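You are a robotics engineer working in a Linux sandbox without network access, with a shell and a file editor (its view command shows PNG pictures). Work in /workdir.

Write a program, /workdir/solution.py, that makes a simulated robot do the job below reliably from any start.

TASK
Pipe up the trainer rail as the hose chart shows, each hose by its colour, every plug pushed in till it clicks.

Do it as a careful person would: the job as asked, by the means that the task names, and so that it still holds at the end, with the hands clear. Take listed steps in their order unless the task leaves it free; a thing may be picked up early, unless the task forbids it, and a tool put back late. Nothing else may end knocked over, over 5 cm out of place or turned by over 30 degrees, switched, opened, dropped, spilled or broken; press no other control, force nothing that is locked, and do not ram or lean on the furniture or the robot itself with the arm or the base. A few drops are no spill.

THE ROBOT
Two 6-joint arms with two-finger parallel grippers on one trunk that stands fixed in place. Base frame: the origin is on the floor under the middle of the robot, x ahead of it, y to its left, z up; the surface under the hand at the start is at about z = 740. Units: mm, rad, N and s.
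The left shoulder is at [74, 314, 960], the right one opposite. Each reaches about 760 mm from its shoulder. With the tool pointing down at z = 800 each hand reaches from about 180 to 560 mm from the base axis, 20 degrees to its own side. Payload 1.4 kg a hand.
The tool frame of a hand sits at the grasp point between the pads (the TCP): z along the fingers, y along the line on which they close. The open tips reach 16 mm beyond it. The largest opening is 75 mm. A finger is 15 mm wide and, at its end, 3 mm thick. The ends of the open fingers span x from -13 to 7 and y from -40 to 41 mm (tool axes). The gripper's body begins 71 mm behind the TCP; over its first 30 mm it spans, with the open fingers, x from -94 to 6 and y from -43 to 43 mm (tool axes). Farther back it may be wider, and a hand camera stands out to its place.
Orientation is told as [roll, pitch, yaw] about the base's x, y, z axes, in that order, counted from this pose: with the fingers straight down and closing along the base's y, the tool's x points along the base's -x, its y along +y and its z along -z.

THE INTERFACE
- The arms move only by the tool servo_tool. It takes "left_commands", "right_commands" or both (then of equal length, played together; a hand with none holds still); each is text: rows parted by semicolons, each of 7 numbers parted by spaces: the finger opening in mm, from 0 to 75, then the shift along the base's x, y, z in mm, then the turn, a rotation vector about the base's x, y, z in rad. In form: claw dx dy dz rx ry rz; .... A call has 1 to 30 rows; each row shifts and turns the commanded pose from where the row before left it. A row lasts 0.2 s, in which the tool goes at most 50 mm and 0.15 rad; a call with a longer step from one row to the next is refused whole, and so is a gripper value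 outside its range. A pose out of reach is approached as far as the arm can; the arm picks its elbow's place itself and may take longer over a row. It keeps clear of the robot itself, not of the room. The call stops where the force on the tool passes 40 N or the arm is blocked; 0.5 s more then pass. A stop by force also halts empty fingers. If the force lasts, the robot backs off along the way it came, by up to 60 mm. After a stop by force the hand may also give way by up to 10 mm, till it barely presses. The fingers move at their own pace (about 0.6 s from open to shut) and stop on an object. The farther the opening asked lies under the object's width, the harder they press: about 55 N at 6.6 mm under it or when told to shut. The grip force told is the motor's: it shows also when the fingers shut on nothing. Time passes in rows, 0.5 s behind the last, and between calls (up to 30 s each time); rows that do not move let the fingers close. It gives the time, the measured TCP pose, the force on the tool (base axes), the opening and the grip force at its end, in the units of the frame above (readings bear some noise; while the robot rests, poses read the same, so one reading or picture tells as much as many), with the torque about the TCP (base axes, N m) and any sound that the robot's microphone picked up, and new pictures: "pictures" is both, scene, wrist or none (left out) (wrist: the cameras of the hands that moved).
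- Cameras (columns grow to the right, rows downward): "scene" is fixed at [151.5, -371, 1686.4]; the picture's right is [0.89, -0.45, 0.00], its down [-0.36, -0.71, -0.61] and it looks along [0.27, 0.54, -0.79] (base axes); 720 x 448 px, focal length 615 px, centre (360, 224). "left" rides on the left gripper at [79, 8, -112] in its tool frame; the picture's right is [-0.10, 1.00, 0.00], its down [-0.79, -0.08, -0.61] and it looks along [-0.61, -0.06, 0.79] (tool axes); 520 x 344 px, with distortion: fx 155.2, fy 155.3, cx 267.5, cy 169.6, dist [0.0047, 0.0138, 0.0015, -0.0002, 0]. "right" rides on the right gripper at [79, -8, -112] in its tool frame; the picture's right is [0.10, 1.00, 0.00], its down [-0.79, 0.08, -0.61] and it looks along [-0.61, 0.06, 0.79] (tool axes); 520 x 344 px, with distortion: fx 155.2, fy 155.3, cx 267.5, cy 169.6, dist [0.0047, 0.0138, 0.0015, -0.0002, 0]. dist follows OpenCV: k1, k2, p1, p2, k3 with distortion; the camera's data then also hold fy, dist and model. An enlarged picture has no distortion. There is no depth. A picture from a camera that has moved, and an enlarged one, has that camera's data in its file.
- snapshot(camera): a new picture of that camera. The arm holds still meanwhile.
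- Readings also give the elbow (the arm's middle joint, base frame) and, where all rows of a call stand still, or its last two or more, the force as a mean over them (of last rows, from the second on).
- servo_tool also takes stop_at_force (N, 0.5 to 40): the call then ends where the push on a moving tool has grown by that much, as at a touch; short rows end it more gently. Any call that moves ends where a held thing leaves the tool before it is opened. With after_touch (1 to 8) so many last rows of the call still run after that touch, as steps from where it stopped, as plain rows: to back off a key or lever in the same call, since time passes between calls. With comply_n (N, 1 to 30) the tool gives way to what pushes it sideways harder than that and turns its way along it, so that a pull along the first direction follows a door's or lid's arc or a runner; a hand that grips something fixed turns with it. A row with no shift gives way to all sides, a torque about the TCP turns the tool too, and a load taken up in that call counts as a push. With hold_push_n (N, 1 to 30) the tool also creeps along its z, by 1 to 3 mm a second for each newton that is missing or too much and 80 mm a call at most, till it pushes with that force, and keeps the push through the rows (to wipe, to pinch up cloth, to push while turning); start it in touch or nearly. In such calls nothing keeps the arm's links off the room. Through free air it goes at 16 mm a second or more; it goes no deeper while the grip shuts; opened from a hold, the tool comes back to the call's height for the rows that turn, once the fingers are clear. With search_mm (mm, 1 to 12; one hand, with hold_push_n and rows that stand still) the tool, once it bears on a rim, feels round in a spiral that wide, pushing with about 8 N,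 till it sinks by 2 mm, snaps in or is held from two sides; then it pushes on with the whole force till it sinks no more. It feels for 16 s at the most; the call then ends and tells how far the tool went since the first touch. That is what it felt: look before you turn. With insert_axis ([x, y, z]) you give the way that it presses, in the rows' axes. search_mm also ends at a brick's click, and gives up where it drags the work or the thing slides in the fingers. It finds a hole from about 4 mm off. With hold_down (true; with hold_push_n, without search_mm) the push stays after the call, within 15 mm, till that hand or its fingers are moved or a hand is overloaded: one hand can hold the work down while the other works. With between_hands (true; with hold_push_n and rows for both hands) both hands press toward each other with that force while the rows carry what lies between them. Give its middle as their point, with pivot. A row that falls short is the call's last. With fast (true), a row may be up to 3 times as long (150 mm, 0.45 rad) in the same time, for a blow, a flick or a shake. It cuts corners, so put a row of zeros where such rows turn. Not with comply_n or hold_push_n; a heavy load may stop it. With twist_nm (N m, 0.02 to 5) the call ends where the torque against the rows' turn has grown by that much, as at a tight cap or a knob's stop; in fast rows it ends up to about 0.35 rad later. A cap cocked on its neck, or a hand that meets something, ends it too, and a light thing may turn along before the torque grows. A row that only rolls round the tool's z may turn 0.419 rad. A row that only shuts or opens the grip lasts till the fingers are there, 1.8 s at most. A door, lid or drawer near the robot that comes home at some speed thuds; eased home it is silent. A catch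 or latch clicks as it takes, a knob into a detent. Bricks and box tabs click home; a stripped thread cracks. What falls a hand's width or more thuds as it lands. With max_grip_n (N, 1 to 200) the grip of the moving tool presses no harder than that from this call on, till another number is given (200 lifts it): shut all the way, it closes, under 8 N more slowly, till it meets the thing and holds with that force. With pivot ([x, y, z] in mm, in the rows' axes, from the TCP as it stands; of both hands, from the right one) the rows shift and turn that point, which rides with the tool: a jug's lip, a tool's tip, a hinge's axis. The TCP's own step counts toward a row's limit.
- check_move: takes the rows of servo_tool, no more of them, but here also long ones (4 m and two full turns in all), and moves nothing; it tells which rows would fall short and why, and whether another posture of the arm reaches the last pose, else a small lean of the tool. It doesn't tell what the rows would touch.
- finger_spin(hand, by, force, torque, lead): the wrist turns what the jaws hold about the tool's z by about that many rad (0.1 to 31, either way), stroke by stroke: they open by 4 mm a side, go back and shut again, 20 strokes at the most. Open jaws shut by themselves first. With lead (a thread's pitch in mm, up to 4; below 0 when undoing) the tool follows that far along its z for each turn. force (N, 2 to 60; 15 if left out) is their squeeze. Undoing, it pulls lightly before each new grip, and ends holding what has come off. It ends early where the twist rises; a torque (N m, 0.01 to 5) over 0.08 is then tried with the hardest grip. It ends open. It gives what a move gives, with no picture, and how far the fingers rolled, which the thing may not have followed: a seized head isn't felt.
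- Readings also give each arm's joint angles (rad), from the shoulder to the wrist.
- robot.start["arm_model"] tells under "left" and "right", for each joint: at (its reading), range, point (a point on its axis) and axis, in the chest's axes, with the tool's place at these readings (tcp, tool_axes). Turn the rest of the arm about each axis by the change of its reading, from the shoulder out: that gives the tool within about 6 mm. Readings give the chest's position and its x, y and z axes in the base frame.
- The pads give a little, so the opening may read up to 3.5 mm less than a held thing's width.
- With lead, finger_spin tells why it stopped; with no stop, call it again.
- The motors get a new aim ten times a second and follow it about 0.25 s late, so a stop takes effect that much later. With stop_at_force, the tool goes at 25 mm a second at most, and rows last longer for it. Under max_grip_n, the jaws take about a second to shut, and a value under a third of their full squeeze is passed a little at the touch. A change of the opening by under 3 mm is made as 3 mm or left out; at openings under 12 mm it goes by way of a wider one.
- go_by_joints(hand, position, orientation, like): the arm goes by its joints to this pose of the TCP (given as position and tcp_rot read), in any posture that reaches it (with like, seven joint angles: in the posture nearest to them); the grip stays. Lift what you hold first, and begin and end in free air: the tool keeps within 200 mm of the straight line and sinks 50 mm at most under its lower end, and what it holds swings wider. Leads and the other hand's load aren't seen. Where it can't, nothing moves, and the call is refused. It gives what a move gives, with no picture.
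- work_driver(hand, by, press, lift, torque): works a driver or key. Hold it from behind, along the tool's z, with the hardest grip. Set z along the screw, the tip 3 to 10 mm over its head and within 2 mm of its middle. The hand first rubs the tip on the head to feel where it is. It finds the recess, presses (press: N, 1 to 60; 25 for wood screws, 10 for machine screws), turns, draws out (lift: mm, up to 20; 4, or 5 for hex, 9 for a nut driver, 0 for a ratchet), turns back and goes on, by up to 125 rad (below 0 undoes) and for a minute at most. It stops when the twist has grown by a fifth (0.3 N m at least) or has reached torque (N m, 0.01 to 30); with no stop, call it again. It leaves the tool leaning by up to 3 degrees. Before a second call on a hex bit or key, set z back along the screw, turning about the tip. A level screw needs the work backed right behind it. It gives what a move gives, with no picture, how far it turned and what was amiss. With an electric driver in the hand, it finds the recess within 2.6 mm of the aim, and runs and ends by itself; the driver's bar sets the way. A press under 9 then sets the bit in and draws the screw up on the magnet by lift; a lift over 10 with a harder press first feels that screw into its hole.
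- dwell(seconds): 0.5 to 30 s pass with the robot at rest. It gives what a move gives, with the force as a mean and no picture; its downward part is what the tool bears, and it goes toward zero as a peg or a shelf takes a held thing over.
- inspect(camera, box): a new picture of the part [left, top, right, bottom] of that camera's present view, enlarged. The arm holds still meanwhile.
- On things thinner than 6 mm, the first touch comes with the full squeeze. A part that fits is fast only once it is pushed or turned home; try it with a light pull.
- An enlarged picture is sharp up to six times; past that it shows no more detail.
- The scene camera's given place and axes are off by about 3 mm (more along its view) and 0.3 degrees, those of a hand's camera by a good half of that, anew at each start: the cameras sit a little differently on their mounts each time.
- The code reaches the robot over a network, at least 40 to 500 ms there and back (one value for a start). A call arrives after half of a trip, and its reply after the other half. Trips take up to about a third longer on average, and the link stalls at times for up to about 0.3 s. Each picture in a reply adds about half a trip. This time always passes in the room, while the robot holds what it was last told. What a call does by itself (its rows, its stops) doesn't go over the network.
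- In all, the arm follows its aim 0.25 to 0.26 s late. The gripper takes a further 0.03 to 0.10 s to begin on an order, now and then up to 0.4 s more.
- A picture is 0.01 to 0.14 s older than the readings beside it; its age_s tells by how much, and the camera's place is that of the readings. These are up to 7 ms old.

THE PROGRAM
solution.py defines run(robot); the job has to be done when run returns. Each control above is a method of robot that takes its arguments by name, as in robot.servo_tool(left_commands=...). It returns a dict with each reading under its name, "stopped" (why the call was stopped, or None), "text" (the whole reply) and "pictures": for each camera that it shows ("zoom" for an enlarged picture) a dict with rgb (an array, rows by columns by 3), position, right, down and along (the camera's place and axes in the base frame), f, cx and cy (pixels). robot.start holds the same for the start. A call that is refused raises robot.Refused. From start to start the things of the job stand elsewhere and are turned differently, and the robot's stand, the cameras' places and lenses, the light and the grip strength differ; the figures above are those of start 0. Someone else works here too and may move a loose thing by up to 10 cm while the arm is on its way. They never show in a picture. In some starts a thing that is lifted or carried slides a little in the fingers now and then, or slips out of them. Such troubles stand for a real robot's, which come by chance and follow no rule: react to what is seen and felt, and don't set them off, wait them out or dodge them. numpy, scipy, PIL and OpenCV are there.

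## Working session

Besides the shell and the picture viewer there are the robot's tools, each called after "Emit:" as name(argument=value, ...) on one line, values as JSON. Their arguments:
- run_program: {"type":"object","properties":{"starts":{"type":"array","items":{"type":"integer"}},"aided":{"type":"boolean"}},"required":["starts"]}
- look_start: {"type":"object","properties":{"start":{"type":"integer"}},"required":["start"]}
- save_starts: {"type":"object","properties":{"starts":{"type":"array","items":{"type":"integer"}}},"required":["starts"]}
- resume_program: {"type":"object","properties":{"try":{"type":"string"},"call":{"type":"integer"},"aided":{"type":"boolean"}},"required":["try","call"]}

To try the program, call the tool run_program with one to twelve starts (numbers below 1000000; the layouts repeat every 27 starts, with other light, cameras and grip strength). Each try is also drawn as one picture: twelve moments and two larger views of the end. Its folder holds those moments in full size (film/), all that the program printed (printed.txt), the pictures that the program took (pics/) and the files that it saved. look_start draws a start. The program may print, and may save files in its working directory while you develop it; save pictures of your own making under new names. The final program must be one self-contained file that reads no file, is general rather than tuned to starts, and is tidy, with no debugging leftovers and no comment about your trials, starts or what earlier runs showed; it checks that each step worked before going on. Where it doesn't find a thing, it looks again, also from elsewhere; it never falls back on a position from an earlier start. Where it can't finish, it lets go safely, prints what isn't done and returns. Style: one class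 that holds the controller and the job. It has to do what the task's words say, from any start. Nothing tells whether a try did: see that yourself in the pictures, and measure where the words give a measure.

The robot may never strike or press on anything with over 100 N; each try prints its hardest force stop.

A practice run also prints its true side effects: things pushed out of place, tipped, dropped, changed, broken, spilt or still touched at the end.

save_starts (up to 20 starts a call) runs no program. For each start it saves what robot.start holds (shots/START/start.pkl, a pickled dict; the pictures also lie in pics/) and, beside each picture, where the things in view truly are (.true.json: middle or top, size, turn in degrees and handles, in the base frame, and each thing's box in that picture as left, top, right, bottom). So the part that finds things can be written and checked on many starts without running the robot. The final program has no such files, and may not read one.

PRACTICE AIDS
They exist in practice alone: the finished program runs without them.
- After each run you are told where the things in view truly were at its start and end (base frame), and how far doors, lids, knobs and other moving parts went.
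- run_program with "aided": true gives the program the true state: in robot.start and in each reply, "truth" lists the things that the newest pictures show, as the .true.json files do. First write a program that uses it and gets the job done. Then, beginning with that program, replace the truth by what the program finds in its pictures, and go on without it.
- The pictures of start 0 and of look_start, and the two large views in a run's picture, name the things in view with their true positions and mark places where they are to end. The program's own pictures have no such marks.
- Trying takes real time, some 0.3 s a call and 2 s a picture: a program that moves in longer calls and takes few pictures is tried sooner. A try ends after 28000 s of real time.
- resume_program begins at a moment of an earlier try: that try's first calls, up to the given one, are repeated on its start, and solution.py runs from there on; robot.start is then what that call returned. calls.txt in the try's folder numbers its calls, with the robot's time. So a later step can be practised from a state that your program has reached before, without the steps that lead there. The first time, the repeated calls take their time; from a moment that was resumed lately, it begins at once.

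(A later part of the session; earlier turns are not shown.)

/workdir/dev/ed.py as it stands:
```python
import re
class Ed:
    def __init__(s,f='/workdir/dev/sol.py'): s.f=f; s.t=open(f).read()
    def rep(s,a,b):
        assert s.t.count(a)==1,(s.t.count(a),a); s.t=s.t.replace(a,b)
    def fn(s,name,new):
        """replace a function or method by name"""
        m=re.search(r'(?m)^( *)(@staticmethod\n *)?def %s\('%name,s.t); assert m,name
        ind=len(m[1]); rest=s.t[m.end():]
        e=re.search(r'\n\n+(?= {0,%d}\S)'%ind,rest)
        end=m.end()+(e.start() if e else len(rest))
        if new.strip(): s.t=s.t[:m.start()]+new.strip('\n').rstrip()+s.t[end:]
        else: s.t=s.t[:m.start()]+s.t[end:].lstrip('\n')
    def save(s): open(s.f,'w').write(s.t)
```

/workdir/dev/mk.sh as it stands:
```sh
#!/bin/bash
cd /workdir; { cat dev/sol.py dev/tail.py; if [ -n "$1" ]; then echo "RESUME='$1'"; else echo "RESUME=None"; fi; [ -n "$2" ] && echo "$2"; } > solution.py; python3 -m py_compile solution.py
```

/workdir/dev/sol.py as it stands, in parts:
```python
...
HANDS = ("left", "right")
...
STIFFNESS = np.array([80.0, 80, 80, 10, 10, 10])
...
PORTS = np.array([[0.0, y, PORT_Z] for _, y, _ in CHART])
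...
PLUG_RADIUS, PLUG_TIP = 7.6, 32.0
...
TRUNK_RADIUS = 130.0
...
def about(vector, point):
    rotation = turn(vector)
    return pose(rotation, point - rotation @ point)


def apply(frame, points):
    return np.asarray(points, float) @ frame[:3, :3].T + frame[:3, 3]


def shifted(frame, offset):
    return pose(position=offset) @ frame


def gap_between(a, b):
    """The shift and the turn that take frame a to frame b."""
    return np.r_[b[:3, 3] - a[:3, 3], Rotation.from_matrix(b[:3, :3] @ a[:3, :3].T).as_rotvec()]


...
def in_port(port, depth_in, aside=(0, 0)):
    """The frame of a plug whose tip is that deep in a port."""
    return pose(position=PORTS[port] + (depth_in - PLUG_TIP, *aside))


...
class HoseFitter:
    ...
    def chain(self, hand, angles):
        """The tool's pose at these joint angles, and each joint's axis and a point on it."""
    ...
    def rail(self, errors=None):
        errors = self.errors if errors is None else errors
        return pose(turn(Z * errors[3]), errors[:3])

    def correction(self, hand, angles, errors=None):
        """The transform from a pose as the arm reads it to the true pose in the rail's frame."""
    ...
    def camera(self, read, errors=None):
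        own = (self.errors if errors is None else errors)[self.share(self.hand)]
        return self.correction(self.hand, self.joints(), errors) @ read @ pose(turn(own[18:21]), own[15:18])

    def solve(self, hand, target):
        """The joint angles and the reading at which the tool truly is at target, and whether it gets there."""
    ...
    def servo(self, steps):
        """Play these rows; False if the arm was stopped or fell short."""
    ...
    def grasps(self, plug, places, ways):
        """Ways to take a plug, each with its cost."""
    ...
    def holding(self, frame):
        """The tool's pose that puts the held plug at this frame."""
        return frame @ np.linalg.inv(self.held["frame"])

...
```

```bash
cd /workdir; sed -n 800,1100p dev/sol.py
```

```text
        starts = [pose(position=-back * X) for back in (0, 4, 8, 12)]
        plug, share = refit_plug(views[0], CHART[port][2], in_port(port, HOME), (4, 0.3, 0.3, 0.4, 0.03, 0.03), starts)
        return plug[0, 3] + PLUG_TIP if share > 0.35 else None

    # ------------------------------------------------------------ choosing what to do

    def clutter(self, plug, first, last, half=18):
        """The share of a strip along a plug that other hoses and plugs take up."""
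        along, aside = np.mgrid[first:last, -half:half + 1]
        cells = map_cells(apply(plug["frame"], np.stack([along, aside, 0 * along], -1)))
        found = self.litter[cells[..., 0], cells[..., 1]]
        return np.mean((found >= 0) & ((found != COLOURS.index(plug["colour"])) | (np.abs(aside) > 12)))

    def grasps(self, plug, places, ways):
        """Ways to take a plug, each with its cost."""
        for along, backward, hand, pitch in itertools.product(places, ways, HANDS, PITCHES):
            tool = grasp_pose(plug["frame"], pitch, along, backward)
            side = apply(self.rail(), tool[:3, 3])[1] * (1 if hand == "left" else -1)
            failures = sum(1 + (hand == other["hand"]) + (pitch == other["pitch"]) + 2 * (along == other["along"])
                           for other in self.setbacks if other["plug"]["colour"] == plug["colour"]
                           and np.linalg.norm(other["plug"]["frame"][:3, 3] - plug["frame"][:3, 3]) < 25)
            cost = (150 * self.clutter(plug, along - 12, along + 9) + 0.3 * abs(along) + 20 * abs(pitch - PITCHES[0])
                    + 0.05 * max(0, 50 - side) + 6 * failures)
            yield dict(plug=plug, hand=hand, pitch=pitch, along=along, backward=backward, cost=cost)

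    def is_possible(self, job, *ends):
        """Whether the job's hand can take its plug and bring it to these frames."""
        frame = job["plug"]["frame"]
        tools = [grasp_pose(end, job["pitch"], job["along"], job["backward"]) for end in (frame, *ends)]
        return self.can_take(job["hand"], *tools, shifted(tools[0], Z * (CARRY_Z - PLUG_RADIUS)))

    def fittings(self, plug, plugs):
        """Ways to take a plug straight to a port, each with its cost."""
        others = [other for other in plugs if other is not plug]
        twins = [other["frame"][1, 3] for other in others if other["colour"] == plug["colour"]]
        ports = self.open_ports(plug["colour"])
        for port in ports:
            cost = 60 * max([shadow_of(port, other["frame"][:3, 3]) for other in others], default=0)
            if len(ports) == 2:
                on_left = all(plug["frame"][1, 3] > y for y in twins)
                leads = on_left == (PORTS[port, 1] > plug["frame"][1, 3])
                cost += 8 + 14 * (on_left != (port == ports[0])) + 7 * (not leads)
            for job in self.grasps(plug, (0, -4), (False,)):
                failures = sum(other.get("port") == port and other["hand"] == job["hand"] for other in self.setbacks)
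                yield dict(job, port=port, cost=job["cost"] + cost + 8 * failures)

    def first_fitting(self, jobs):
        """The cheapest of these ways into a port that the arms can do."""
        return next((job for job in sorted(jobs, key=lambda job: job["cost"])
                     if self.is_possible(job, in_port(job["port"], HOME))), None)

    def free_spot(self, job):
        """Where the job's hand can lay its plug so that it lies free and is more easily brought to its port."""
        plug, spots = job["plug"], []
        ports = [port for port, (_, _, colour) in enumerate(CHART) if colour == plug["colour"]]
        fixed = [PORTS[port] for port in ports if port in self.filled]
        goal = np.mean([PORTS[port, 1] for port in self.open_ports(plug["colour"])])
        yaws = [0.0, 0.8, -0.8] if not job["backward"] else [2.4, -2.4, 1.9, -1.9, 1.4, -1.4]
        for x, y, yaw in itertools.product(range(-180, -70, 25), plug["frame"][1, 3] + np.arange(-240, 241, 20), yaws):
            spot = lying(x, y, yaw)
            shift = np.linalg.norm(spot[:3, 3] - plug["frame"][:3, 3])
            if -860 < y < 220 and all(np.linalg.norm(spot[:3, 3] - end) < HOSE_SPAN for end in fixed):
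                cost = (200 * self.clutter(dict(plug, frame=spot), -25, 36, 26) + 15 * abs(yaw)
                        + 30 * max(shadow_of(port, spot[:3, 3]) for port in range(len(PORTS)))
                        + 0.08 * abs(y - goal) + 0.03 * shift + 0.05 * abs(x + 140))
                spots.append((cost, len(spots), spot))
        for _, _, spot in sorted(spots)[:400]:
            tool = grasp_pose(spot, job["pitch"], job["along"], job["backward"])
            if self.can_take(job["hand"], tool, shifted(tool, Z * (CARRY_Z - PLUG_RADIUS))):
                return spot
        return None

    def next_job(self, plugs):
        """The best plug to fit now or, where none is good, the plug to lay elsewhere first."""
        fittings = [self.first_fitting(self.fittings(plug, plugs)) for plug in plugs]
        best = min(filter(None, fittings), key=lambda job: job["cost"], default=None)
        if best and best["cost"] < EASY:
            return best
        shifts = []
        for plug, fitting in zip(plugs, fittings):
            in_the_way = max(shadow_of(port, plug["frame"][:3, 3]) for port in range(len(PORTS))
                             if port not in self.filled and len(plugs) > 1 or port in self.open_ports(plug["colour"]))
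            if fitting is None or in_the_way > 0.3 or self.clutter(plug, -12, 9) > 0.08 or fitting["cost"] > 2 * EASY:
                laid = sum("spot" in job and job["plug"]["colour"] == plug["colour"] for job in self.shifts)
                shifts += [dict(job, cost=job["cost"] + EASY + 10 * laid + 10 * job["backward"])
                           for job in self.grasps(plug, (0, -4, 13, -24, -38), (False, True))]
        for job in sorted(shifts, key=lambda job: job["cost"]):
            if best and best["cost"] < job["cost"]:
                break
            if self.is_possible(job):
                spot = self.free_spot(job)
                if spot is not None:
                    return dict(job, spot=spot)
        return best

    # ------------------------------------------------------------ handling a plug

    def pick(self, job):
        """Look at the job's plug from close by and take it. False if it isn't there or isn't in the fingers."""
        plug, way = job["plug"], (job["pitch"], job["along"], job["backward"])
        frame, self.claw = plug["frame"], AJAR
        for _ in range(3):
            hover = shifted(grasp_pose(frame, *way), Z * HOVER)
            if not self.travel(hover):
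                return False
            self.register([self.look(frame[:3, 3] + 30 * Z, 300)])
            seen = [other["frame"] for other in lying_plugs(self.look(frame[:3, 3], 130), plug["colour"])]
            found = min(seen, key=lambda other: np.linalg.norm(gap_between(frame, other)[:3]), default=None)
            if found is None or np.linalg.norm(gap_between(frame, found)[:3]) > 40:
                return False
            change, frame = gap_between(frame, found), found
            if np.linalg.norm(change[:3]) < 10 and abs(change[5]) < 0.15:
                break
            if not self.is_possible(dict(job, plug=dict(plug, frame=frame))):
                return False
        grasp = grasp_pose(frame, *way)
        lowered = shifted(grasp, -Z * min(4, max(0, frame[2, 3] - PLUG_RADIUS) + 1))
        if not self.move(shifted(lowered, 22 * Z), lowered, pace=14):
            return False
        gap = self.grip(SHUT)
        between = np.linalg.inv(self.tool()) @ frame
        between[1, 3] = 0
        between[:3, :3] = between[:3, :3] @ turn(-Z * np.arctan2(between[1, 0], abs(between[1, 1])) * np.sign(between[1, 1]))
        self.held = dict(colour=plug["colour"], frame=between, gap=gap)
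        return 12.5 < gap < 16.5 if abs(job["along"]) < 5 and "port" in job else gap > 2.5

    def holding(self, frame):
        """The tool's pose that puts the held plug at this frame."""
        return frame @ np.linalg.inv(self.held["frame"])

    def has_plug(self):
        return self.reading[self.hand + "_finger_gap"] > 0.5 * self.held["gap"]

    def carry(self, end, draw_back=0.0):
        start = self.tool() @ self.held["frame"]
        free, lifted, over, end = map(self.holding, carry_path(start, end, draw_back))
        self.trim = np.zeros(3)
        return (self.move(free, lifted, pace=20) and self.has_plug() and self.move(over, pace=25) and self.has_plug()
                and self.move(end, pace=20) and self.has_plug())

    def let_go(self):
        self.grip(AJAR + 3)
        self.held, self.trim = None, np.zeros(3)
        tool = self.tool()
        self.move(shifted(tool, 25 * Z), shifted(tool, 50 * Z - 10 * X), pace=20)

    def watch(self, port):
        """Look at the held plug before its port. Gives its tip's place from the port's mouth, or None if it isn't seen."""
        views = [self.look(PORTS[port] - 15 * X, width) for width in (110, 330)]
        self.register(views)
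        tool = self.tool()
        expected, sd = tool @ self.held["frame"], (2.5, 1, 2.5, 0.02, 0.12, 0.03)
        starts = [pose(turn(Y * tilt), (0.45 * up, 0, 0.9 * up)) for up in (0, -3, 3) for tilt in (0, -0.2, 0.2)]
        plug, share = refit_plug(views[0], self.held["colour"], expected, sd, starts[:1], held=True)
        if share < 0.6:
            plug, share = refit_plug(views[0], self.held["colour"], expected, sd, starts, held=True)
        if share < 0.3 or not self.has_plug():
            return None
        self.held["frame"] = np.linalg.inv(tool) @ plug
        return apply(plug, PLUG_TIP * X) - PORTS[port]

    def pressing(self, port, depth_in, forces):
        """Commanded poses under which the soft arm pushes the plug's tip, that deep in a port, with these forces."""
        angles, wanted, _ = self.solve(self.hand, self.holding(in_port(port, depth_in)))
        tool, axes, points = self.chain(self.hand, angles)
        to_read = np.linalg.inv(self.correction(self.hand, angles))
        torques = np.cross(axes, apply(to_read, PORTS[port] + X * depth_in) - points) @ to_read[:3, :3] / 1000
        rest = np.linalg.inv(tool) @ shifted(wanted, self.trim)
        return [self.chain(self.hand, angles + torques @ force / STIFFNESS)[0] @ rest for force in forces]

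    def peck(self, port):
        """Bring the tip from just before the port onto it and press lightly, so that it enters if it meets the hole."""
        before = self.aim_for(self.holding(in_port(port, -4)))
        near = self.rows_through([self.aim[self.hand], before], 8) + [np.zeros(6)]
        onto = self.pressing(port, 7, np.outer((0, 3, 6, 9, 9, 6, 3, 0), X))
        self.servo(near + self.rows_through([before, onto[0]], 4) + self.rows_through(onto, 40))

    def push(self, port, force, rocking=0.0, lift=1.5):
        """Press the entered plug home, easing off within the call. True if it clicks."""
        profile = np.r_[np.linspace(0, 1, 8), [1] * (8 if rocking else 2), np.linspace(1, 0, 8)[1:]]
        rock = np.r_[[0] * 8, np.sin(np.arange(1, 9) * np.pi / 4), [0] * 7][:len(profile)]
        aims = self.pressing(port, 12, np.outer(profile, (force, 0, lift)) + np.outer(rock * rocking, Z))
        heard = len(self.sounds)
        if not self.servo(self.rows_through([self.aim[self.hand], *aims], 45)):
            self.aim[self.hand] = aims[-1]
        return "snap" in self.sounds[heard:]

    def grip_serves(self, port):
        """Whether the plug sits in the fingers so that it can be pushed home."""
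        along, _, up = apply(np.linalg.inv(self.held["frame"]), (-1, 0, 11))
        return -10 < along < 4.5 and abs(up) < 4.5 and self.solve(self.hand, self.holding(in_port(port, HOME)))[2]

    def seat(self, port):
        """Feel the held plug into a port and push it till it clicks."""
        pushes = list(PUSHES)
        tip = self.watch(port)
        if tip is not None and tip[0] < -6 and self.grip_serves(port):
            near = self.holding(in_port(port, -6))
            tip = self.watch(port) if self.move(near, pace=10) and self.arrive(near) else None
        for _ in range(MAX_PECKS):
            if tip is None or not pushes or not self.grip_serves(port):
                break
            if tip[0] > ENTERED and np.hypot(*tip[1:]) < 2.5:
                if self.push(port, *pushes.pop(0)):
                    return True
            else:
                self.trim[1:] = np.clip(self.trim[1:] - 0.7 * np.clip(tip[1:], -3, 3), -12, 12)
                self.peck(port)
            tip = self.watch(port)
        return False

    def lay_down(self, job):
        """Put the held plug on the table at a free spot near by, or right under the hand, and let go."""
        if self.has_plug():
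            frame = self.tool() @ self.held["frame"]
            spot = self.free_spot(dict(job, plug=dict(job["plug"], frame=frame)))
            self.carry(lying(min(frame[0, 3], -100), frame[1, 3], heading(frame)) if spot is None else spot)
        self.let_go()

    def fit(self, job):
        """Take a plug to its port and seat it. True once it is seen to sit there."""
        port = job["port"]
        if not self.carry(in_port(port, -16), 40 * (self.clutter(job["plug"], 10, 34, 10) > 0.05)) or not self.seat(port):
            if self.has_plug() and (self.tool() @ self.held["frame"])[0, 3] > -PLUG_TIP - 10:
                self.move(self.holding(in_port(port, -25)), pace=10)
            self.lay_down(job)
            return False
        self.filled.add(port)
        self.let_go()
        return self.confirm(port)

    def confirm(self, port):
        """Check from above that a port's plug is home; if it stands out, take it again and push."""
        for _ in range(3):
            depth_in = self.depth_in(port)
            if depth_in is None:
                break
            if depth_in > LATCHED:
                return True
            frame = in_port(port, depth_in)
            self.move(shifted(grasp_pose(frame, PITCHES[0], -2), 22 * Z), grasp_pose(frame, PITCHES[0], -2), pace=14)
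            gap = self.grip(SHUT)
            self.held = dict(colour=CHART[port][2], frame=np.linalg.inv(self.tool()) @ frame, gap=gap)
            self.seat(port)
            self.let_go()
        self.filled.discard(port)
        return False

    def do(self, job, plugs):
        """Carry out one job and forget the stretch of table that it may have changed."""
        self.use(job["hand"])
        places = [plug["frame"][1, 3] for plug in plugs if plug["colour"] == job["plug"]["colour"]]
        places += [PORTS[port, 1] for port, (_, _, colour) in enumerate(CHART) if colour == job["plug"]["colour"]]
        if not self.pick(job):
            done = False
            self.let_go()
        elif "port" in job:
            done = self.fit(job)
        else:
            places.append(job["spot"][1, 3])
            self.shifts.append(job)
            done = self.carry(job["spot"], 40 * (self.clutter(job["plug"], job["along"], 34, 10) > 0.05))
            self.let_go() if done else self.lay_down(job)
        if not done:
            self.setbacks.append(job)
        self.forget(min(places) - 60, max(places) + 60)

    # ------------------------------------------------------------ the job

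    def pipe_up(self):
        viewpoints = itertools.cycle(VIEWPOINTS)
        viewpoint, in_vain = next(viewpoints), 0
        for _ in range(MAX_JOBS):
            if len(self.filled) == len(PORTS) or in_vain > len(VIEWPOINTS):
                break
            self.survey(viewpoint)
            plugs = self.loose_plugs()
            job = self.next_job(plugs)
            if job is None:
                viewpoint, in_vain = next(viewpoints), in_vain + 1
                self.sightings.clear()
            else:
                self.do(job, plugs)

    def run(self):
        self.park()
        for hand in HANDS[::-1]:
            self.use(hand)
            if not self.calibrate():
                print("Not done: the rail was not found.")
                return
        self.pipe_up()
        self.park()
        for port, (name, _, colour) in enumerate(CHART):
            if port not in self.filled:
                print("Not done: the %s hose is not in %s." % (colour, name))


def run(robot):
    HoseFitter(robot).run()
```

View /workdir/start0/pics/000_scene.png

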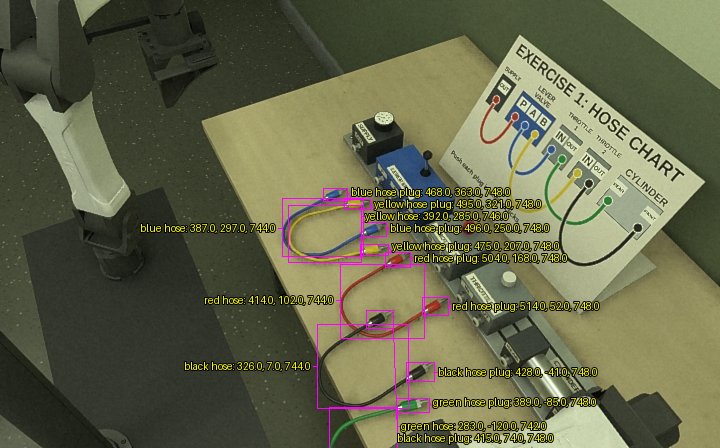

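```bash
cd /workdir/dev; grep -h -o "pop[a-z ]*" ../runs/02*/log.txt | sort | uniq -c; grep -h "pop" ../runs/02*/log.txt | cut -c1-260 | head -5; cat > e1.py <<'EOF'
from ed import Ed
e=Ed()
e.rep("""TRUNK_RADIUS = 130.0
PITCHES = (0.5, 0.62, 0.38, 0.72)
PUSHES = ((21, 0), (21, 3), (22, 0), (23, 0), (23, 4))
""","""TRUNK_RADIUS, STAND_FRONT, STAND_TOP = 130.0, 176.0, 864.0

# How far the hand may lean forward when it fits a plug, and when it only lays one elsewhere.
PITCHES = (0.5, 0.62, 0.38, 0.72)
SHIFT_PITCHES = PITCHES + (0.2, -0.12)

# The pushes tried in turn: force into the port, force upward, and how far the plug is swayed round its axis.
PUSHES = ((21, -4, 0), (21, -4, 0.04), (22, -2, 0.08), (23, -5, 0.05), (23, 0, 0.11), (24, -3, 0.03))
NOSE_DOWN = 0.02
""")
e.rep("16 * np.cos(pitch) + 5 * np.sin(pitch) - PLUG_RADIUS","16 * np.cos(pitch) + 5 * abs(np.sin(pitch)) - PLUG_RADIUS")
e.rep('''        from_trunk = np.linalg.norm(apply(self.rail(), camera)[:, :2], axis=1)
        return not hits.any() and camera[:, 2].min() > 15 and from_trunk.min() > TRUNK_RADIUS''',
'''        x, y, z = apply(self.rail(), camera).T
        camera_hits = (camera[:, 2] < 15) | (np.hypot(x, y) < TRUNK_RADIUS) | ((x < STAND_FRONT) & (z < STAND_TOP))
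        return not (hits.any() or camera_hits.any())''')
e.rep("the table and the trunk.","the table and the robot itself.")
e.fn('pressing','''
    def pressing(self, port, depth_in, forces, leans):
        """Commanded poses under which the soft arm pushes the plug, that deep in a port, with these forces and leans."""
        angles, wanted, _ = self.solve(self.hand, self.holding(in_port(port, depth_in)))
        tool, axes, points = self.chain(self.hand, angles)
        to_read = np.linalg.inv(self.correction(self.hand, angles))
        torques = np.cross(axes, apply(to_read, PORTS[port] + X * depth_in) - points) @ to_read[:3, :3] / 1000
        rest, pivot = np.linalg.inv(tool) @ shifted(wanted, self.trim), apply(to_read, PORTS[port] + X * depth_in / 2)
        return [about(to_read[:3, :3] @ lean, pivot) @ self.chain(self.hand, angles + torques @ force / STIFFNESS)[0] @ rest
                for force, lean in zip(forces, leans)]
''')
e.rep("np.outer((0, 3, 6, 9, 9, 6, 3, 0), X))","np.outer((0, 3, 6, 9, 9, 6, 3, 0), X), np.zeros((8, 3)))")
e.fn('push','''
    def push(self, port, force, lift, sway):
        """Press the entered plug home and ease off again. The latch takes only a straight plug. True if it clicks."""
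        load = np.r_[np.linspace(0, 1, 7), [1] * (16 if sway else 3), np.linspace(1, 0, 6)[1:]]
        phase = (np.arange(len(load)) - 6) * np.pi / 8
        leans = load[:, None] * (NOSE_DOWN * Y + sway * (np.outer(np.cos(phase), Y) + np.outer(np.sin(phase), Z)))
        aims = self.pressing(port, 12, np.outer(load, (force, 0, lift)), leans)
        heard = len(self.sounds)
        if not self.servo([gap_between(a, b) for a, b in zip([self.aim[self.hand], *aims], aims)]):
            self.aim[self.hand] = aims[-1]
        return "snap" in self.sounds[heard:]
''')
e.rep("def grasps(self, plug, places, ways):","def grasps(self, plug, places, ways, pitches):")
e.rep("itertools.product(places, ways, HANDS, PITCHES)","itertools.product(places, ways, HANDS, pitches)")
e.rep("self.grasps(plug, (0, -4), (False,))","self.grasps(plug, (0, -4), (False,), PITCHES)")
e.rep("self.grasps(plug, (0, -4, 13, -24, -38), (False, True))","self.grasps(plug, (0, -4, 13, -24, -38), (False, True), SHIFT_PITCHES)")
e.save()
EOF
python3 e1.py; cat exp10.py | head -50; cat lay1.py
```

```text
     13 pop
[82 108s]   servo push lag [-8.0, 2.0, -9.0] F [-4.0, 1.0, -0.3] ['heard: pop']
[103 136s]   servo push lag [-8.0, -1.0, -1.0] F [-0.9, 0.0, -0.8] ['heard: pop']
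[120 158s]   servo push lag [-8.0, 0.0, -0.0] F [-3.7, 0.2, -0.8] ['heard: pop']
[195 250s]   servo push lag [-8.0, 1.0, -2.0] F [-4.2, 0.6, -0.9] ['heard: pop']
[218 282s]   servo push lag [-8.0, 0.0, -4.0] F [-0.4, 0.0, -0.6] ['heard: pop']
def run(robot):
    s=Dev(robot,RESUME)
    try:
        s.use('left'); s.travel(s.in_base(380,250,880,0,.5))
        if TRUNK:
            out=[]
            def ok(x,y,z,yaw,P):
                T=pose(hand_turn(yaw,P),(x,y,z)); r=robot.check_move(left_commands=' '.join('%.4f'%v for v in (27,*gap_between(s.aim['left'],T))))
                out.append((x,y,z,yaw,P,r['text'])); return 'body' not in r['text']
            for z,P,yaw in ((757,0,0),(757,.12,0),(757,.25,0),(775,.5,0),(792,.5,0)):
                row=[]
                for y in (0,120,300,480):
                    lo,hi=180,372
                    for _ in range(4):
                        m=(lo+hi)/2
                        if ok(m,y,z,yaw,P): hi=m
                        else: lo=m
                    row.append(hi)
                print(z,P,yaw,row)
        s.survey(VIEWPOINTS[0]); plugs=s.loose_plugs(); job=s.next_job(plugs); job['pitch']=PITCH; port=job['port']
        s.use(job['hand']); s.pick(job); s.carry(in_port(port,-16))
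        def enter():
            tip=s.watch(port)
            if tip[0]<-6: near=s.holding(in_port(port,-6)); s.move(near,pace=10); s.arrive(near); tip=s.watch(port)
            for k in range(8):
                if tip[0]>ENTERED and np.hypot(*tip[1:])<2.5: return R1(tip)
                s.trim[1:]=s.trim[1:]-.7*np.clip(tip[1:],-3,3); s.peck(port); tip=s.watch(port)
        def push(f,fz,tilt):
            hold=s.holding
            s.holding=lambda F: hold(about(tilt,PORTS[port]+X*6)@F)
            r=s.push(port,f,0,fz*f/20); del s.holding
            return r,'B' if s.reading['stopped'] else ''
        for F,fz,ax in CASES:
            t=enter(); log=[]
            for a in (.1,.07,.045,.02,0,-.02,-.04):
                r,b=push(F,fz,np.array(ax)*a)
                if r: break
                tip=s.watch(port); log.append('%.0f%s'%(tip[0],b))
            G=s.held['frame']
            print(F,fz,ax,'->',a if r else None,b,' '.join(log),'entered',t,'P %.2f'%np.arctan2(G[2,0],-G[0,0]))
            for f in (12,15,18,21):
                n=len(s.sounds); aims=s.pressing(port,8,np.outer(np.r_[np.linspace(0,1,6),1,np.linspace(1,0,6)[1:]],(-f,0,0)))
                s.servo(s.rows_through([s.aim[s.hand],*aims],45))
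                if 'pop' in s.sounds[n:] or not r: break
            s.trim=np.zeros(3); T=s.holding(in_port(port,-18)); s.move(T,pace=10); s.arrive(T)
    except Exception: print(traceback.format_exc()[-1500:])
    finally: s.dump()
import pickle,json,glob,numpy as np,cv2
R=pickle.load(open('rails.pkl','rb'))
cols=dict(red=(40,40,220),blue=(220,90,30),yellow=(0,200,230),green=(40,160,40),black=(0,0,0))
tiles=[]
for n in range(27):
    T={}
    for f in glob.glob(f'../shots/{n}/pics/*.true.json'):
        for t in json.load(open(f))['things']: T[(t['name'],tuple(t['centre']))]=t
    x0,y0,a=R[n]; x0+=4
    im=np.full((190,600,3),235,np.uint8)
    P=lambda x,y:(int((265-(y-y0))*.5),int((25-(x-x0))*.5))
    cv2.line(im,P(x0-247,y0+265),P(x0-247,y0-900),(150,150,150))
    for y,c in zip([0,100,150,200,280,330,400,450,530,650],'red red blue yellow blue green yellow black green black'.split()): cv2.circle(im,P(x0+8,y0-y),4,cols[c],-1)
    for t in T.values():
        c=cols.get(t['name'].split()[0])
        if c is None: continue
        if 'plug' in t['name']:
            d=np.array([np.cos(np.radians(t['yaw']+90)),np.sin(np.radians(t['yaw']+90))]); p=np.array(t['centre'][:2])
            cv2.line(im,P(*(p-26*d)),P(*(p+26*d)),c,5)
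        elif 'corners' in t:
            q=np.array(t['corners'])[:,:2]; cv2.polylines(im,[np.array([P(*k) for k in q])],True,c,1)
    cv2.line(im,P(x0-200,0),P(x0-340,0),(255,0,255)); cv2.putText(im,'%d x%d y%d'%(n,x0,y0),(3,180),0,.5,(0,0,0)); cv2.rectangle(im,(0,0),(599,189),(0,0,0))
    tiles.append(im)
cv2.imwrite('m.png',np.vstack([np.hstack(tiles[k:k+3]) for k in range(0,27,3)]))
```

```bash
cd /workdir/dev; ./mk.sh "" "MAX_JOBS=16"
```

```text
(no output)
```

Emit:
run_program(starts=[4,0,3,1,5,6])

```text
start 4: the program ran to its end; ended at 451 s after 400 calls; force stops 0; side effects: none; picture: runs/025_start4/film.png
truly, at the start (base frame, mm): red hose middle [364.0, 77.0, 744.0]; red hose plug middle [440.0, 159.0, 748.0], turned -74.0 degrees; red hose plug middle [472.0, 47.0, 748.0], turned -74.0 degrees; blue hose middle [348.0, 461.0, 744.0]; blue hose plug middle [458.0, 476.0, 748.0], turned -113.0 degrees; blue hose plug middle [412.0, 370.0, 748.0], turned -113.0 degrees; yellow hose middle [325.0, 254.0, 744.0]; yellow hose plug middle [420.0, 312.0, 748.0], turned -90.0 degrees; yellow hose plug middle [420.0, 196.0, 748.0], turned -90.0 degrees; green hose middle [419.0, -154.0, 744.0]; green hose plug middle [497.0, -74.0, 748.0], turned -76.0 degrees; green hose plug middle [526.0, -187.0, 748.0], turned -75.0 degrees; black hose middle [371.0, -103.0, 746.0]; black hose plug middle [447.0, -21.0, 748.0], turned -73.0 degrees; black hose plug middle [478.0, -132.0, 748.0], turned -74.0 degrees
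truly, at the end (base frame, mm): red hose middle [439.0, 380.0, 761.0]; red hose plug middle [531.0, 430.0, 782.0], turned -90.0 degrees; red hose plug middle [530.0, 330.0, 781.0], turned -91.0 degrees; blue hose middle [451.0, 251.0, 756.0]; blue hose plug middle [531.0, 280.0, 782.0], turned -90.0 degrees; blue hose plug middle [487.0, 324.0, 748.0], turned -2.0 degrees; yellow hose middle [447.0, 130.0, 767.0]; yellow hose plug middle [531.0, 230.0, 782.0], turned -90.0 degrees; yellow hose plug middle [531.0, 30.0, 782.0], turned -90.0 degrees; green hose middle [446.0, 1.0, 771.0]; green hose plug middle [531.0, 100.0, 782.0], turned -90.0 degrees; green hose plug middle [531.0, -100.0, 782.0], turned -90.0 degrees; black hose middle [447.0, -120.0, 767.0]; black hose plug middle [531.0, -20.0, 782.0], turned -90.0 degrees; black hose plug middle [531.0, -220.0, 782.0], turned -90.0 degrees
Not done: the blue hose is not in throttle 1 IN.
[400 451s] filled 9 setbacks 5 shifts 0 sounds snapsnapsnapsnapsnapsnapsnapsnapsnap cpu 21

start 0: the program ran to its end; ended at 411 s after 368 calls; force stops 0; side effects: none; picture: runs/025_start0/film.png
truly, at the start (base frame, mm): red hose middle [414.0, 102.0, 744.0]; red hose plug middle [504.0, 168.0, 748.0], turned -85.0 degrees; red hose plug middle [514.0, 52.0, 748.0], turned -85.0 degrees; blue hose middle [387.0, 297.0, 744.0]; blue hose plug middle [468.0, 363.0, 748.0], turned -85.0 degrees; blue hose plug middle [496.0, 250.0, 748.0], turned -88.0 degrees; yellow hose middle [392.0, 285.0, 746.0]; yellow hose plug middle [495.0, 321.0, 748.0], turned -103.0 degrees; yellow hose plug middle [475.0, 207.0, 748.0], turned -103.0 degrees; green hose middle [283.0, -120.0, 742.0]; green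 hose plug middle [389.0, -85.0, 748.0], turned -103.0 degrees; green hose plug middle [362.0, -198.0, 748.0], turned -103.0 degrees; black hose middle [326.0, 7.0, 744.0]; black hose plug middle [415.0, 74.0, 748.0], turned -84.0 degrees; black hose plug middle [428.0, -41.0, 748.0], turned -85.0 degrees
truly, at the end (base frame, mm): red hose middle [437.0, 379.0, 765.0]; red hose plug middle [531.0, 430.0, 782.0], turned -90.0 degrees; red hose plug middle [531.0, 330.0, 782.0], turned -90.0 degrees; blue hose middle [439.0, 215.0, 766.0]; blue hose plug middle [531.0, 280.0, 782.0], turned -90.0 degrees; blue hose plug middle [531.0, 150.0, 782.0], turned -90.0 degrees; yellow hose middle [447.0, 137.0, 781.0]; yellow hose plug middle [531.0, 30.0, 782.0], turned -90.0 degrees; yellow hose plug middle [531.0, 230.0, 782.0], turned 90.0 degrees; green hose middle [447.0, 0.0, 770.0]; green hose plug middle [531.0, 100.0, 782.0], turned -90.0 degrees; green hose plug middle [531.0, -100.0, 782.0], turned -90.0 degrees; black hose middle [447.0, -120.0, 766.0]; black hose plug middle [531.0, -20.0, 782.0], turned -90.0 degrees; black hose plug middle [531.0, -220.0, 782.0], turned -90.0 degrees
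[368 411s] filled 10 setbacks 0 shifts 0 sounds snapsnapsnapsnapsnapsnapsnapsnapsnapsnap cpu 18

start 3: the program ran to its end; ended at 642 s after 440 calls; force stops 1, the hardest at 40 N; side effects: none; picture: runs/025_start3/film.png
truly, at the start (base frame, mm): red hose middle [359.0, -70.0, 744.0]; red hose plug middle [436.0, 2.0, 748.0], turned -81.0 degrees; red hose plug middle [455.0, -112.0, 748.0], turned -81.0 degrees; blue hose middle [326.0, 421.0, 744.0]; blue hose plug middle [434.0, 447.0, 748.0], turned -108.0 degrees; blue hose plug middle [399.0, 337.0, 748.0], turned -108.0 degrees; yellow hose middle [360.0, 99.0, 744.0]; yellow hose plug middle [428.0, 172.0, 748.0], turned -66.0 degrees; yellow hose plug middle [475.0, 66.0, 748.0], turned -66.0 degrees; green hose middle [301.0, -271.0, 744.0]; green hose plug middle [412.0, -269.0, 748.0], turned -121.0 degrees; green hose plug middle [353.0, -369.0, 748.0], turned -121.0 degrees; black hose middle [224.0, 23.0, 739.0]; black hose plug middle [331.0, 54.0, 748.0], turned -105.0 degrees; black hose plug middle [300.0, -58.0, 748.0], turned -105.0 degrees
truly, at the end (base frame, mm): red hose middle [392.0, 333.0, 769.0]; red hose plug middle [481.0, 380.0, 782.0], turned -89.0 degrees; red hose plug middle [480.0, 280.0, 782.0], turned -91.0 degrees; blue hose middle [388.0, 165.0, 765.0]; blue hose plug middle [481.0, 230.0, 782.0], turned -90.0 degrees; blue hose plug middle [481.0, 100.0, 782.0], turned -90.0 degrees; yellow hose middle [400.0, 89.0, 766.0]; yellow hose plug middle [481.0, 180.0, 782.0], turned -90.0 degrees; yellow hose plug middle [481.0, -20.0, 782.0], turned -90.0 degrees; green hose middle [398.0, -50.0, 766.0]; green hose plug middle [481.0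, 50.0, 782.0], turned -90.0 degrees; green hose plug middle [481.0, -150.0, 782.0], turned -90.0 degrees; black hose middle [397.0, -174.0, 775.0]; black hose plug middle [481.0, -270.0, 782.0], turned 90.0 degrees; black hose plug middle [481.0, -70.0, 782.0], turned -90.0 degrees
[440 642s] filled 10 setbacks 1 shifts 3 sounds snapsnapsnapsnapsnapsnapsnapsnapsnapsnap cpu 24

start 1: the program ran to its end; ended at 654 s after 540 calls; force stops 0; side effects: none; picture: runs/025_start1/film.png
truly, at the start (base frame, mm): red hose middle [401.0, -14.0, 744.0]; red hose plug middle [494.0, 47.0, 748.0], turned -88.0 degrees; red hose plug middle [498.0, -68.0, 748.0], turned -88.0 degrees; blue hose middle [293.0, 342.0, 742.0]; blue hose plug middle [402.0, 366.0, 748.0], turned -109.0 degrees; blue hose plug middle [364.0, 256.0, 748.0], turned -109.0 degrees; yellow hose middle [381.0, 194.0, 744.0]; yellow hose plug middle [495.0, 220.0, 748.0], turned -113.0 degrees; yellow hose plug middle [450.0, 113.0, 748.0], turned -113.0 degrees; green hose middle [315.0, -360.0, 744.0]; green hose plug middle [378.0, -268.0, 748.0], turned -66.0 degrees; green hose plug middle [425.0, -374.0, 748.0], turned -66.0 degrees; black hose middle [344.0, -123.0, 745.0]; black hose plug middle [408.0, -32.0, 748.0], turned -67.0 degrees; black hose plug middle [455.0, -138.0, 748.0], turned -67.0 degrees
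truly, at the end (base frame, mm): red hose middle [479.0, 229.0, 791.0]; red hose plug middle [530.0, 329.0, 782.0], turned -89.0 degrees; red hose plug middle [531.0, 230.0, 782.0], turned -89.0 degrees; blue hose middle [438.0, 115.0, 766.0]; blue hose plug middle [531.0, 180.0, 782.0], turned -90.0 degrees; blue hose plug middle [531.0, 50.0, 782.0], turned -90.0 degrees; yellow hose middle [451.0, 19.0, 761.0]; yellow hose plug middle [530.0, 129.0, 782.0], turned -89.0 degrees; yellow hose plug middle [530.0, -70.0, 782.0], turned -90.0 degrees; green hose middle [449.0, -118.0, 779.0]; green hose plug middle [528.0, -1.0, 782.0], turned -89.0 degrees; green hose plug middle [530.0, -200.0, 782.0], turned -89.0 degrees; black hose middle [451.0, -190.0, 787.0]; black hose plug middle [531.0, -321.0, 782.0], turned -89.0 degrees; black hose plug middle [435.0, -20.0, 750.0], turned 85.0 degrees
Not done: the black hose is not in throttle 2 OUT.
[540 654s] filled 9 setbacks 6 shifts 1 sounds snapsnapsnapsnapsnapsnapsnapsnapsnap cpu 28

start 5: the program ran to its end; ended at 459 s after 382 calls; force stops 0; side effects: none; picture: runs/025_start5/film.png
truly, at the start (base frame, mm): red hose middle [373.0, 185.0, 744.0]; red hose plug middle [465.0, 248.0, 748.0], turned -87.0 degrees; red hose plug middle [471.0, 132.0, 748.0], turned -87.0 degrees; blue hose middle [299.0, 414.0, 744.0]; blue hose plug middle [353.0, 511.0, 748.0], turned -61.0 degrees; blue hose plug middle [410.0, 410.0, 748.0], turned -61.0 degrees; yellow hose middle [306.0, 263.0, 746.0]; yellow hose plug middle [410.0, 303.0, 748.0], turned -100.0 degrees; yellow hose plug middle [391.0, 189.0, 748.0], turned -101.0 degrees; green hose middle [335.0, -129.0, 744.0];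 green hose plug middle [435.0, -78.0, 748.0], turned -94.0 degrees; green hose plug middle [426.0, -193.0, 748.0], turned -94.0 degrees; black hose middle [288.0, 52.0, 744.0]; black hose plug middle [398.0, 73.0, 748.0], turned -110.0 degrees; black hose plug middle [358.0, -36.0, 748.0], turned -110.0 degrees
truly, at the end (base frame, mm): red hose middle [422.0, 415.0, 770.0]; red hose plug middle [481.0, 430.0, 782.0], turned -90.0 degrees; red hose plug middle [481.0, 330.0, 782.0], turned -90.0 degrees; blue hose middle [389.0, 214.0, 763.0]; blue hose plug middle [481.0, 280.0, 782.0], turned -90.0 degrees; blue hose plug middle [481.0, 150.0, 782.0], turned -90.0 degrees; yellow hose middle [420.0, 97.0, 777.0]; yellow hose plug middle [481.0, 229.0, 782.0], turned -88.0 degrees; yellow hose plug middle [481.0, 30.0, 782.0], turned -90.0 degrees; green hose middle [396.0, 0.0, 778.0]; green hose plug middle [481.0, 100.0, 782.0], turned -90.0 degrees; green hose plug middle [481.0, -100.0, 782.0], turned -90.0 degrees; black hose middle [413.0, -93.0, 770.0]; black hose plug middle [481.0, -20.0, 782.0], turned -91.0 degrees; black hose plug middle [481.0, -220.0, 782.0], turned -91.0 degrees
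[382 459s] filled 10 setbacks 2 shifts 0 sounds snapsnapsnapsnapsnapsnapsnapsnapsnapsnap cpu 20

start 6: the program ran to its end; ended at 608 s after 456 calls; force stops 1, the hardest at 40 N; side effects: none; picture: runs/025_start6/film.png
truly, at the start (base frame, mm): red hose middle [411.0, 14.0, 744.0]; red hose plug middle [522.0, 53.0, 748.0], turned -106.0 degrees; red hose plug middle [489.0, -58.0, 748.0], turned -106.0 degrees; blue hose middle [322.0, 375.0, 746.0]; blue hose plug middle [375.0, 479.0, 748.0], turned -55.0 degrees; blue hose plug middle [432.0, 370.0, 748.0], turned -60.0 degrees; yellow hose middle [418.0, 351.0, 744.0]; yellow hose plug middle [528.0, 357.0, 748.0], turned -118.0 degrees; yellow hose plug middle [475.0, 254.0, 748.0], turned -118.0 degrees; green hose middle [384.0, -310.0, 744.0]; green hose plug middle [456.0, -225.0, 748.0], turned -71.0 degrees; green hose plug middle [493.0, -335.0, 748.0], turned -71.0 degrees; black hose middle [301.0, 22.0, 743.0]; black hose plug middle [403.0, 69.0, 748.0], turned -96.0 degrees; black hose plug middle [390.0, -46.0, 748.0], turned -96.0 degrees
truly, at the end (base frame, mm): red hose middle [394.0, 28.0, 744.0]; red hose plug middle [509.0, 55.0, 748.0], turned -108.0 degrees; red hose plug middle [469.0, -27.0, 748.0], turned -98.0 degrees; blue hose middle [319.0, 222.0, 746.0]; blue hose plug middle [409.0, 252.0, 748.0], turned -102.0 degrees; blue hose plug middle [416.0, 205.0, 748.0], turned -70.0 degrees; yellow hose middle [378.0, 170.0, 748.0]; yellow hose plug middle [452.0, 193.0, 751.0], turned -110.0 degrees; yellow hose plug middle [489.0, 159.0, 748.0], turned -76.0 degrees; green hose middle [447.0, 0.0, 768.0]; green hose plug middle [531.0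, 100.0, 782.0], turned -90.0 degrees; green hose plug middle [531.0, -100.0, 782.0], turned -91.0 degrees; black hose middle [447.0, -110.0, 771.0]; black hose plug middle [530.0, -20.0, 782.0], turned -91.0 degrees; black hose plug middle [529.0, -220.0, 782.0], turned -92.0 degrees
Not done: the red hose is not in supply OUT.
Not done: the red hose is not in valve P.
Not done: the blue hose is not in valve A.
Not done: the yellow hose is not in valve B.
Not done: the blue hose is not in throttle 1 IN.
Not done: the yellow hose is not in throttle 2 IN.
[456 608s] filled 4 setbacks 11 shifts 1 sounds snapsnapsnapsnap cpu 27
```

```bash
cd /workdir; cat dev/st.py dev/sb.py; python3 dev/st.py 025 | cut -c1-200
```

```text
import sys,glob,re,numpy as np
for pre in sys.argv[1:]:
  for f in sorted(glob.glob('/workdir/runs/%s*/log.txt'%pre)):
    print('==',f.split('/')[-2]); blocks=re.split(r'(?m)^(?=.*JOB)',open(f).read())
    for b in blocks:
        m=re.search(r'\[(\d+).*JOB (\w+) \S+ \S+ \S+ (\S+)\) (\w+) P (\S+) along (\S+) +-> (\d)\b',b)
        if not m: continue
        pk=re.search(r'pick True.*gap (\S+).*pad (\[.*\])',b); W=re.findall(r'watch (\[.*?\]) share (\S+).*pad (\[.*?\]) P (\S+)',b)
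        if not pk or not W or 'depth' not in b: continue
        seq=[]
        for l in b.split('\n'):
            w=re.search(r'watch \[(.*?)\]',l); p=re.search(r'push \((\d+), (\d)\) (\w)',l)
            if w: seq.append(w[1].replace(', ',','))
            if p: seq.append('%s/%s%s'%(p[1],p[2],p[3]))
            if 'stopped' in l.lower() or 'blocked' in l: seq.append('STOP'+('40' if '40 N' in l.split('stops so')[0] else ''))
        seq=[s for s in seq if not re.match(r'-[678]\.',s)]
        print(m[1],m[2][:3],m[4][0],m[7],'P',m[5],'d',np.round(np.array(eval(W[0][2]))-eval(pk[2]),1).tolist(),W[0][3],W[0][1],'|',' '.join(seq[1:])[-110:])
"""sb.py RUNPREFIX... : print the jobs that ended in a setback, compressed"""
import sys,glob,re
N=int(sys.argv[1])
for pre in sys.argv[2:]:
  for f in sorted(glob.glob('/workdir/runs/%s*/log.txt'%pre)):
    print('==',f.split('/')[-2]); blocks=re.split(r'(?m)^(?=.*JOB)',open(f).read())
    for b in blocks:
        if 'SETBACK' not in b and 'NO JOB' not in b: continue
        L=[re.sub(r' \d+s\] *',']',l) for l in b.split('\n') if l and not re.search('plugs|state|SETBACK|filled',l)]
        if sum('watch [-7' in l or 'watch [-6' in l or 'watch [-8' in l for l in L)>6: print(L[0][:70],'LOOPBUG'); continue
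        if len(L)>N: L=L[:N//2+1]+['...']+L[-N//2+1:]
        print('\n  '.join(re.sub(r', ',' ',l)[:200] for l in L))
== 025_start0
42 red l 0 P 0.5 d [-0.2, -1.6, -0.1] 0.50 0.89 | -9.0,-0.3,-2.7 5.6,-0.2,0.5
74 bla r 9 P 0.5 d [-0.9, 0.0, -1.7] 0.50 0.56 | 7.9,0.3,0.3
107 bla r 7 P 0.5 d [-0.6, 0.1, -1.4] 0.57 0.57 | 4.3,0.1,-0.2
135 gre r 5 P 0.62 d [-0.5, 0.3, -1.2] 0.62 0.67 | -9.2,0.1,2.1 9.4,0.2,0.0
165 gre l 8 P 0.62 d [-1.0, -1.5, -1.5] 0.62 0.61 | 9.2,-0.2,0.1
194 yel l 6 P 0.5 d [0.1, -0.3, 0.2] 0.51 0.72 | -1.1,-1.1,-3.2 1.9,-0.0,0.6 7.3,-0.1,0.7
231 blu l 4 P 0.5 d [-0.2, -1.3, -0.1] 0.51 0.73 | .9,0.0,0.2 3.7,0.1,0.1 -0.1,2.0,-2.9 3.6,0.0,0.1 3.3,0.0,0.2 2.6,-0.1,0.3 3.6,0.0,0.2 3.6,0.1,0.2 8.6,-0.0,0.1
284 yel l 3 P 0.5 d [0.3, -1.2, 0.7] 0.50 0.96 | 3.9,0.0,0.2 4.2,0.1,0.2
314 blu l 2 P 0.5 d [-0.2, -0.8, -0.2] 0.49 0.74 | 4.3,-0.1,-0.1
343 red l 1 P 0.5 d [-0.4, -0.9, -0.6] 0.50 0.83 | 3.8,-0.0,0.2 7.8,-0.1,0.3
== 025_start1
45 red l 0 P 0.5 d [-0.4, -1.1, -0.7] 0.51 0.86 | 8.3,-0.4,0.8
79 yel l 6 P 0.5 d [0.1, 0.7, 0.1] 0.50 0.92 | -5.7,-0.3,1.0 8.2,0.1,0.6
110 gre r 5 P 0.5 d [0.1, 0.2, 0.1] 0.50 0.86 | -5.1,-2.1,-3.2 8.8,-0.1,0.2
141 gre r 8 P 0.5 d [-0.4, 0.1, -0.8] 0.49 0.88 | 7.8,-0.2,0.2
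199 red l 1 P 0.5 d [-0.6, -0.1, -0.9] 0.48 0.88 | 7.3,-0.1,0.4
226 yel l 3 P 0.5 d [-0.2, -0.1, -0.2] 0.50 0.79 | 7.9,-0.1,0.7
254 blu l 4 P 0.38 d [0.2, -0.5, 0.2] 0.38 0.96 | 9.5,-0.0,-0.3
414 bla r 9 P 0.38 d [-0.6, 0.1, -0.8] 0.34 0.63 | 2.2,2.3,0.9 1.8,2.0,0.1 10.6,-0.6,-0.1
474 blu l 2 P 0.5 d [-0.1, 0.0, -0.3] 0.51 0.74 | 2.5,1.5,0.6 -1.2,0.4,-3.7 3.6,0.5,4.4 -1.5,-1.1,-5.8 3.0,0.4,0.7 7.3,-0.0,0.6
== 025_start3
42 yel l 3 P 0.5 d [0.1, 2.1, 0.0] 0.50 0.78 | 3.0,0.1,0.5 2.9,0.2,0.6 -1.2,-0.7,-4.6 7.6,0.1,0.7
79 red l 0 P 0.5 d [0.3, 2.1, 0.5] 0.50 0.95 | 7.2,0.1,0.7
111 yel l 6 P 0.5 d [0.3, 2.7, 0.4] 0.51 0.66 | -5.2,1.0,1.0 8.0,0.1,0.6
139 red l 1 P 0.5 d [-0.2, 2.3, -0.4] 0.48 0.91 | 5.4,-0.0,-0.3
166 gre r 5 P 0.5 d [-0.1, 0.5, -0.2] 0.51 0.80 | 8.5,-0.2,0.4
196 gre r 8 P 0.5 d [-0.7, 0.3, -1.4] 0.50 0.79 | 7.6,-0.0,0.3
225 blu l 4 P 0.5 d [0.1, 2.1, 0.1] 0.50 0.70 | -5.5,0.1,1.0 3.9,0.0,0.1 4.9,0.0,-0.0
277 bla r 7 P 0.5 d [-0.2, 0.2, -0.5] 0.50 0.65 | 9.6,-0.1,-0.2
373 bla r 9 P 0.5 d [-0.4, 0.9, -0.5] 0.50 0.56 | 8.5,0.0,0.0
418 blu l 2 P 0.5 d [-0.1, 2.0, -0.4] 0.58 0.52 | 6.8,-0.4,0.4
== 025_start4
42 red l 0 P 0.5 d [0.0, 0.3, -0.2] 0.51 0.94 | 4.0,-0.2,0.4
72 red l 1 P 0.5 d [-1.0, 0.4, -1.5] 0.64 0.60 | 7.3,-0.4,-0.5
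99 yel l 6 P 0.5 d [0.0, -0.2, 0.1] 0.51 0.77 | 8.3,0.0,0.6
128 yel l 3 P 0.5 d [-0.2, -0.3, -0.4] 0.51 0.62 | 2.2,0.2,0.8 -1.7,0.9,-4.8 -1.4,2.1,-3.6 1.6,0.1,0.7 6.7,-0.0,0.8
167 bla r 7 P 0.5 d [-0.3, 0.5, -0.5] 0.51 0.65 | 9.5,-0.0,-0.1
195 gre r 5 P 0.62 d [-0.2, 0.5, -0.5] 0.63 0.75 | 10.0,-0.1,0.0
223 bla r 9 P 0.5 d [-0.1, 0.3, -0.1] 0.55 0.74 | 4.9,-0.1,-0.1
251 gre r 8 P 0.5 d [-0.7, 0.0, -1.1] 0.58 0.60 | 3.3,-0.1,0.3 3.2,-0.1,0.3 8.3,-0.0,0.3
285 blu l 2 P 0.5 d [-0.2, 0.5, -0.3] 0.51 0.89 | 4.5,-0.3,0.2
== 025_start5
42 yel l 6 P 0.5 d [0.2, 1.6, 0.1] 0.56 0.77 | -5.3,1.0,1.3 8.4,0.2,0.2
72 red l 1 P 0.62 d [0.2, 1.1, 0.5] 0.63 0.61 | -5.4,-1.3,-0.2 6.5,0.0,0.6
113 blu l 4 P 0.5 d [0.0, 1.4, -0.3] 0.52 0.70 | -9.0,-2.6,-0.9 -2.2,0.8,-3.7 1.1,0.1,0.9 1.8,0.0,0.0 2.7,-0.0,0.7 6.1,0.1,0.8
156 red l 0 P 0.5 d [-0.1, 1.8, -0.4] 0.50 0.96 | 3.4,-0.0,0.4 3.4,0.0,0.4 3.7,-0.2,0.3 8.4,-0.1,0.4
194 blu l 2 P 0.5 d [-0.3, 1.2, -0.8] 0.50 0.74 | 7.1,0.1,0.7
222 bla l 7 P 0.5 d [0.0, 1.5, -0.1] 0.51 0.71 | -9.7,0.4,-1.2 4.2,0.0,-0.2
253 gre r 5 P 0.5 d [-0.3, 0.2, -0.6] 0.49 0.88 | 9.8,0.2,-0.1
282 gre r 8 P 0.5 d [0.1, 0.3, 0.1] 0.50 0.80 | 3.7,-0.3,0.1 8.3,-0.1,0.3
314 bla r 9 P 0.5 d [-0.1, 0.2, 0.1] 0.50 0.65 | 4.4,0.1,-0.2
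357 yel l 3 P 0.38 d [-0.2, 1.3, -0.4] 0.40 0.66 | -5.5,-2.3,-1.8 5.7,0.2,1.4
== 025_start6
53 gre r 5 P 0.72 d [0.2, 0.7, 0.9] 0.73 0.58 | 8.7,-0.4,-0.0
85 gre r 8 P 0.5 d [0.0, 0.6, 0.0] 0.52 0.84 | -5.5,0.9,-1.5 8.9,-0.0,0.1
265 bla r 9 P 0.5 d [-0.5, 0.5, -0.7] 0.54 0.64 | -5.6,-0.3,-2.8 7.4,0.0,0.2
302 bla r 7 P 0.5 d [0.5, 0.6, 1.2] 0.50 0.78 | 9.1,-0.2,0.0
```

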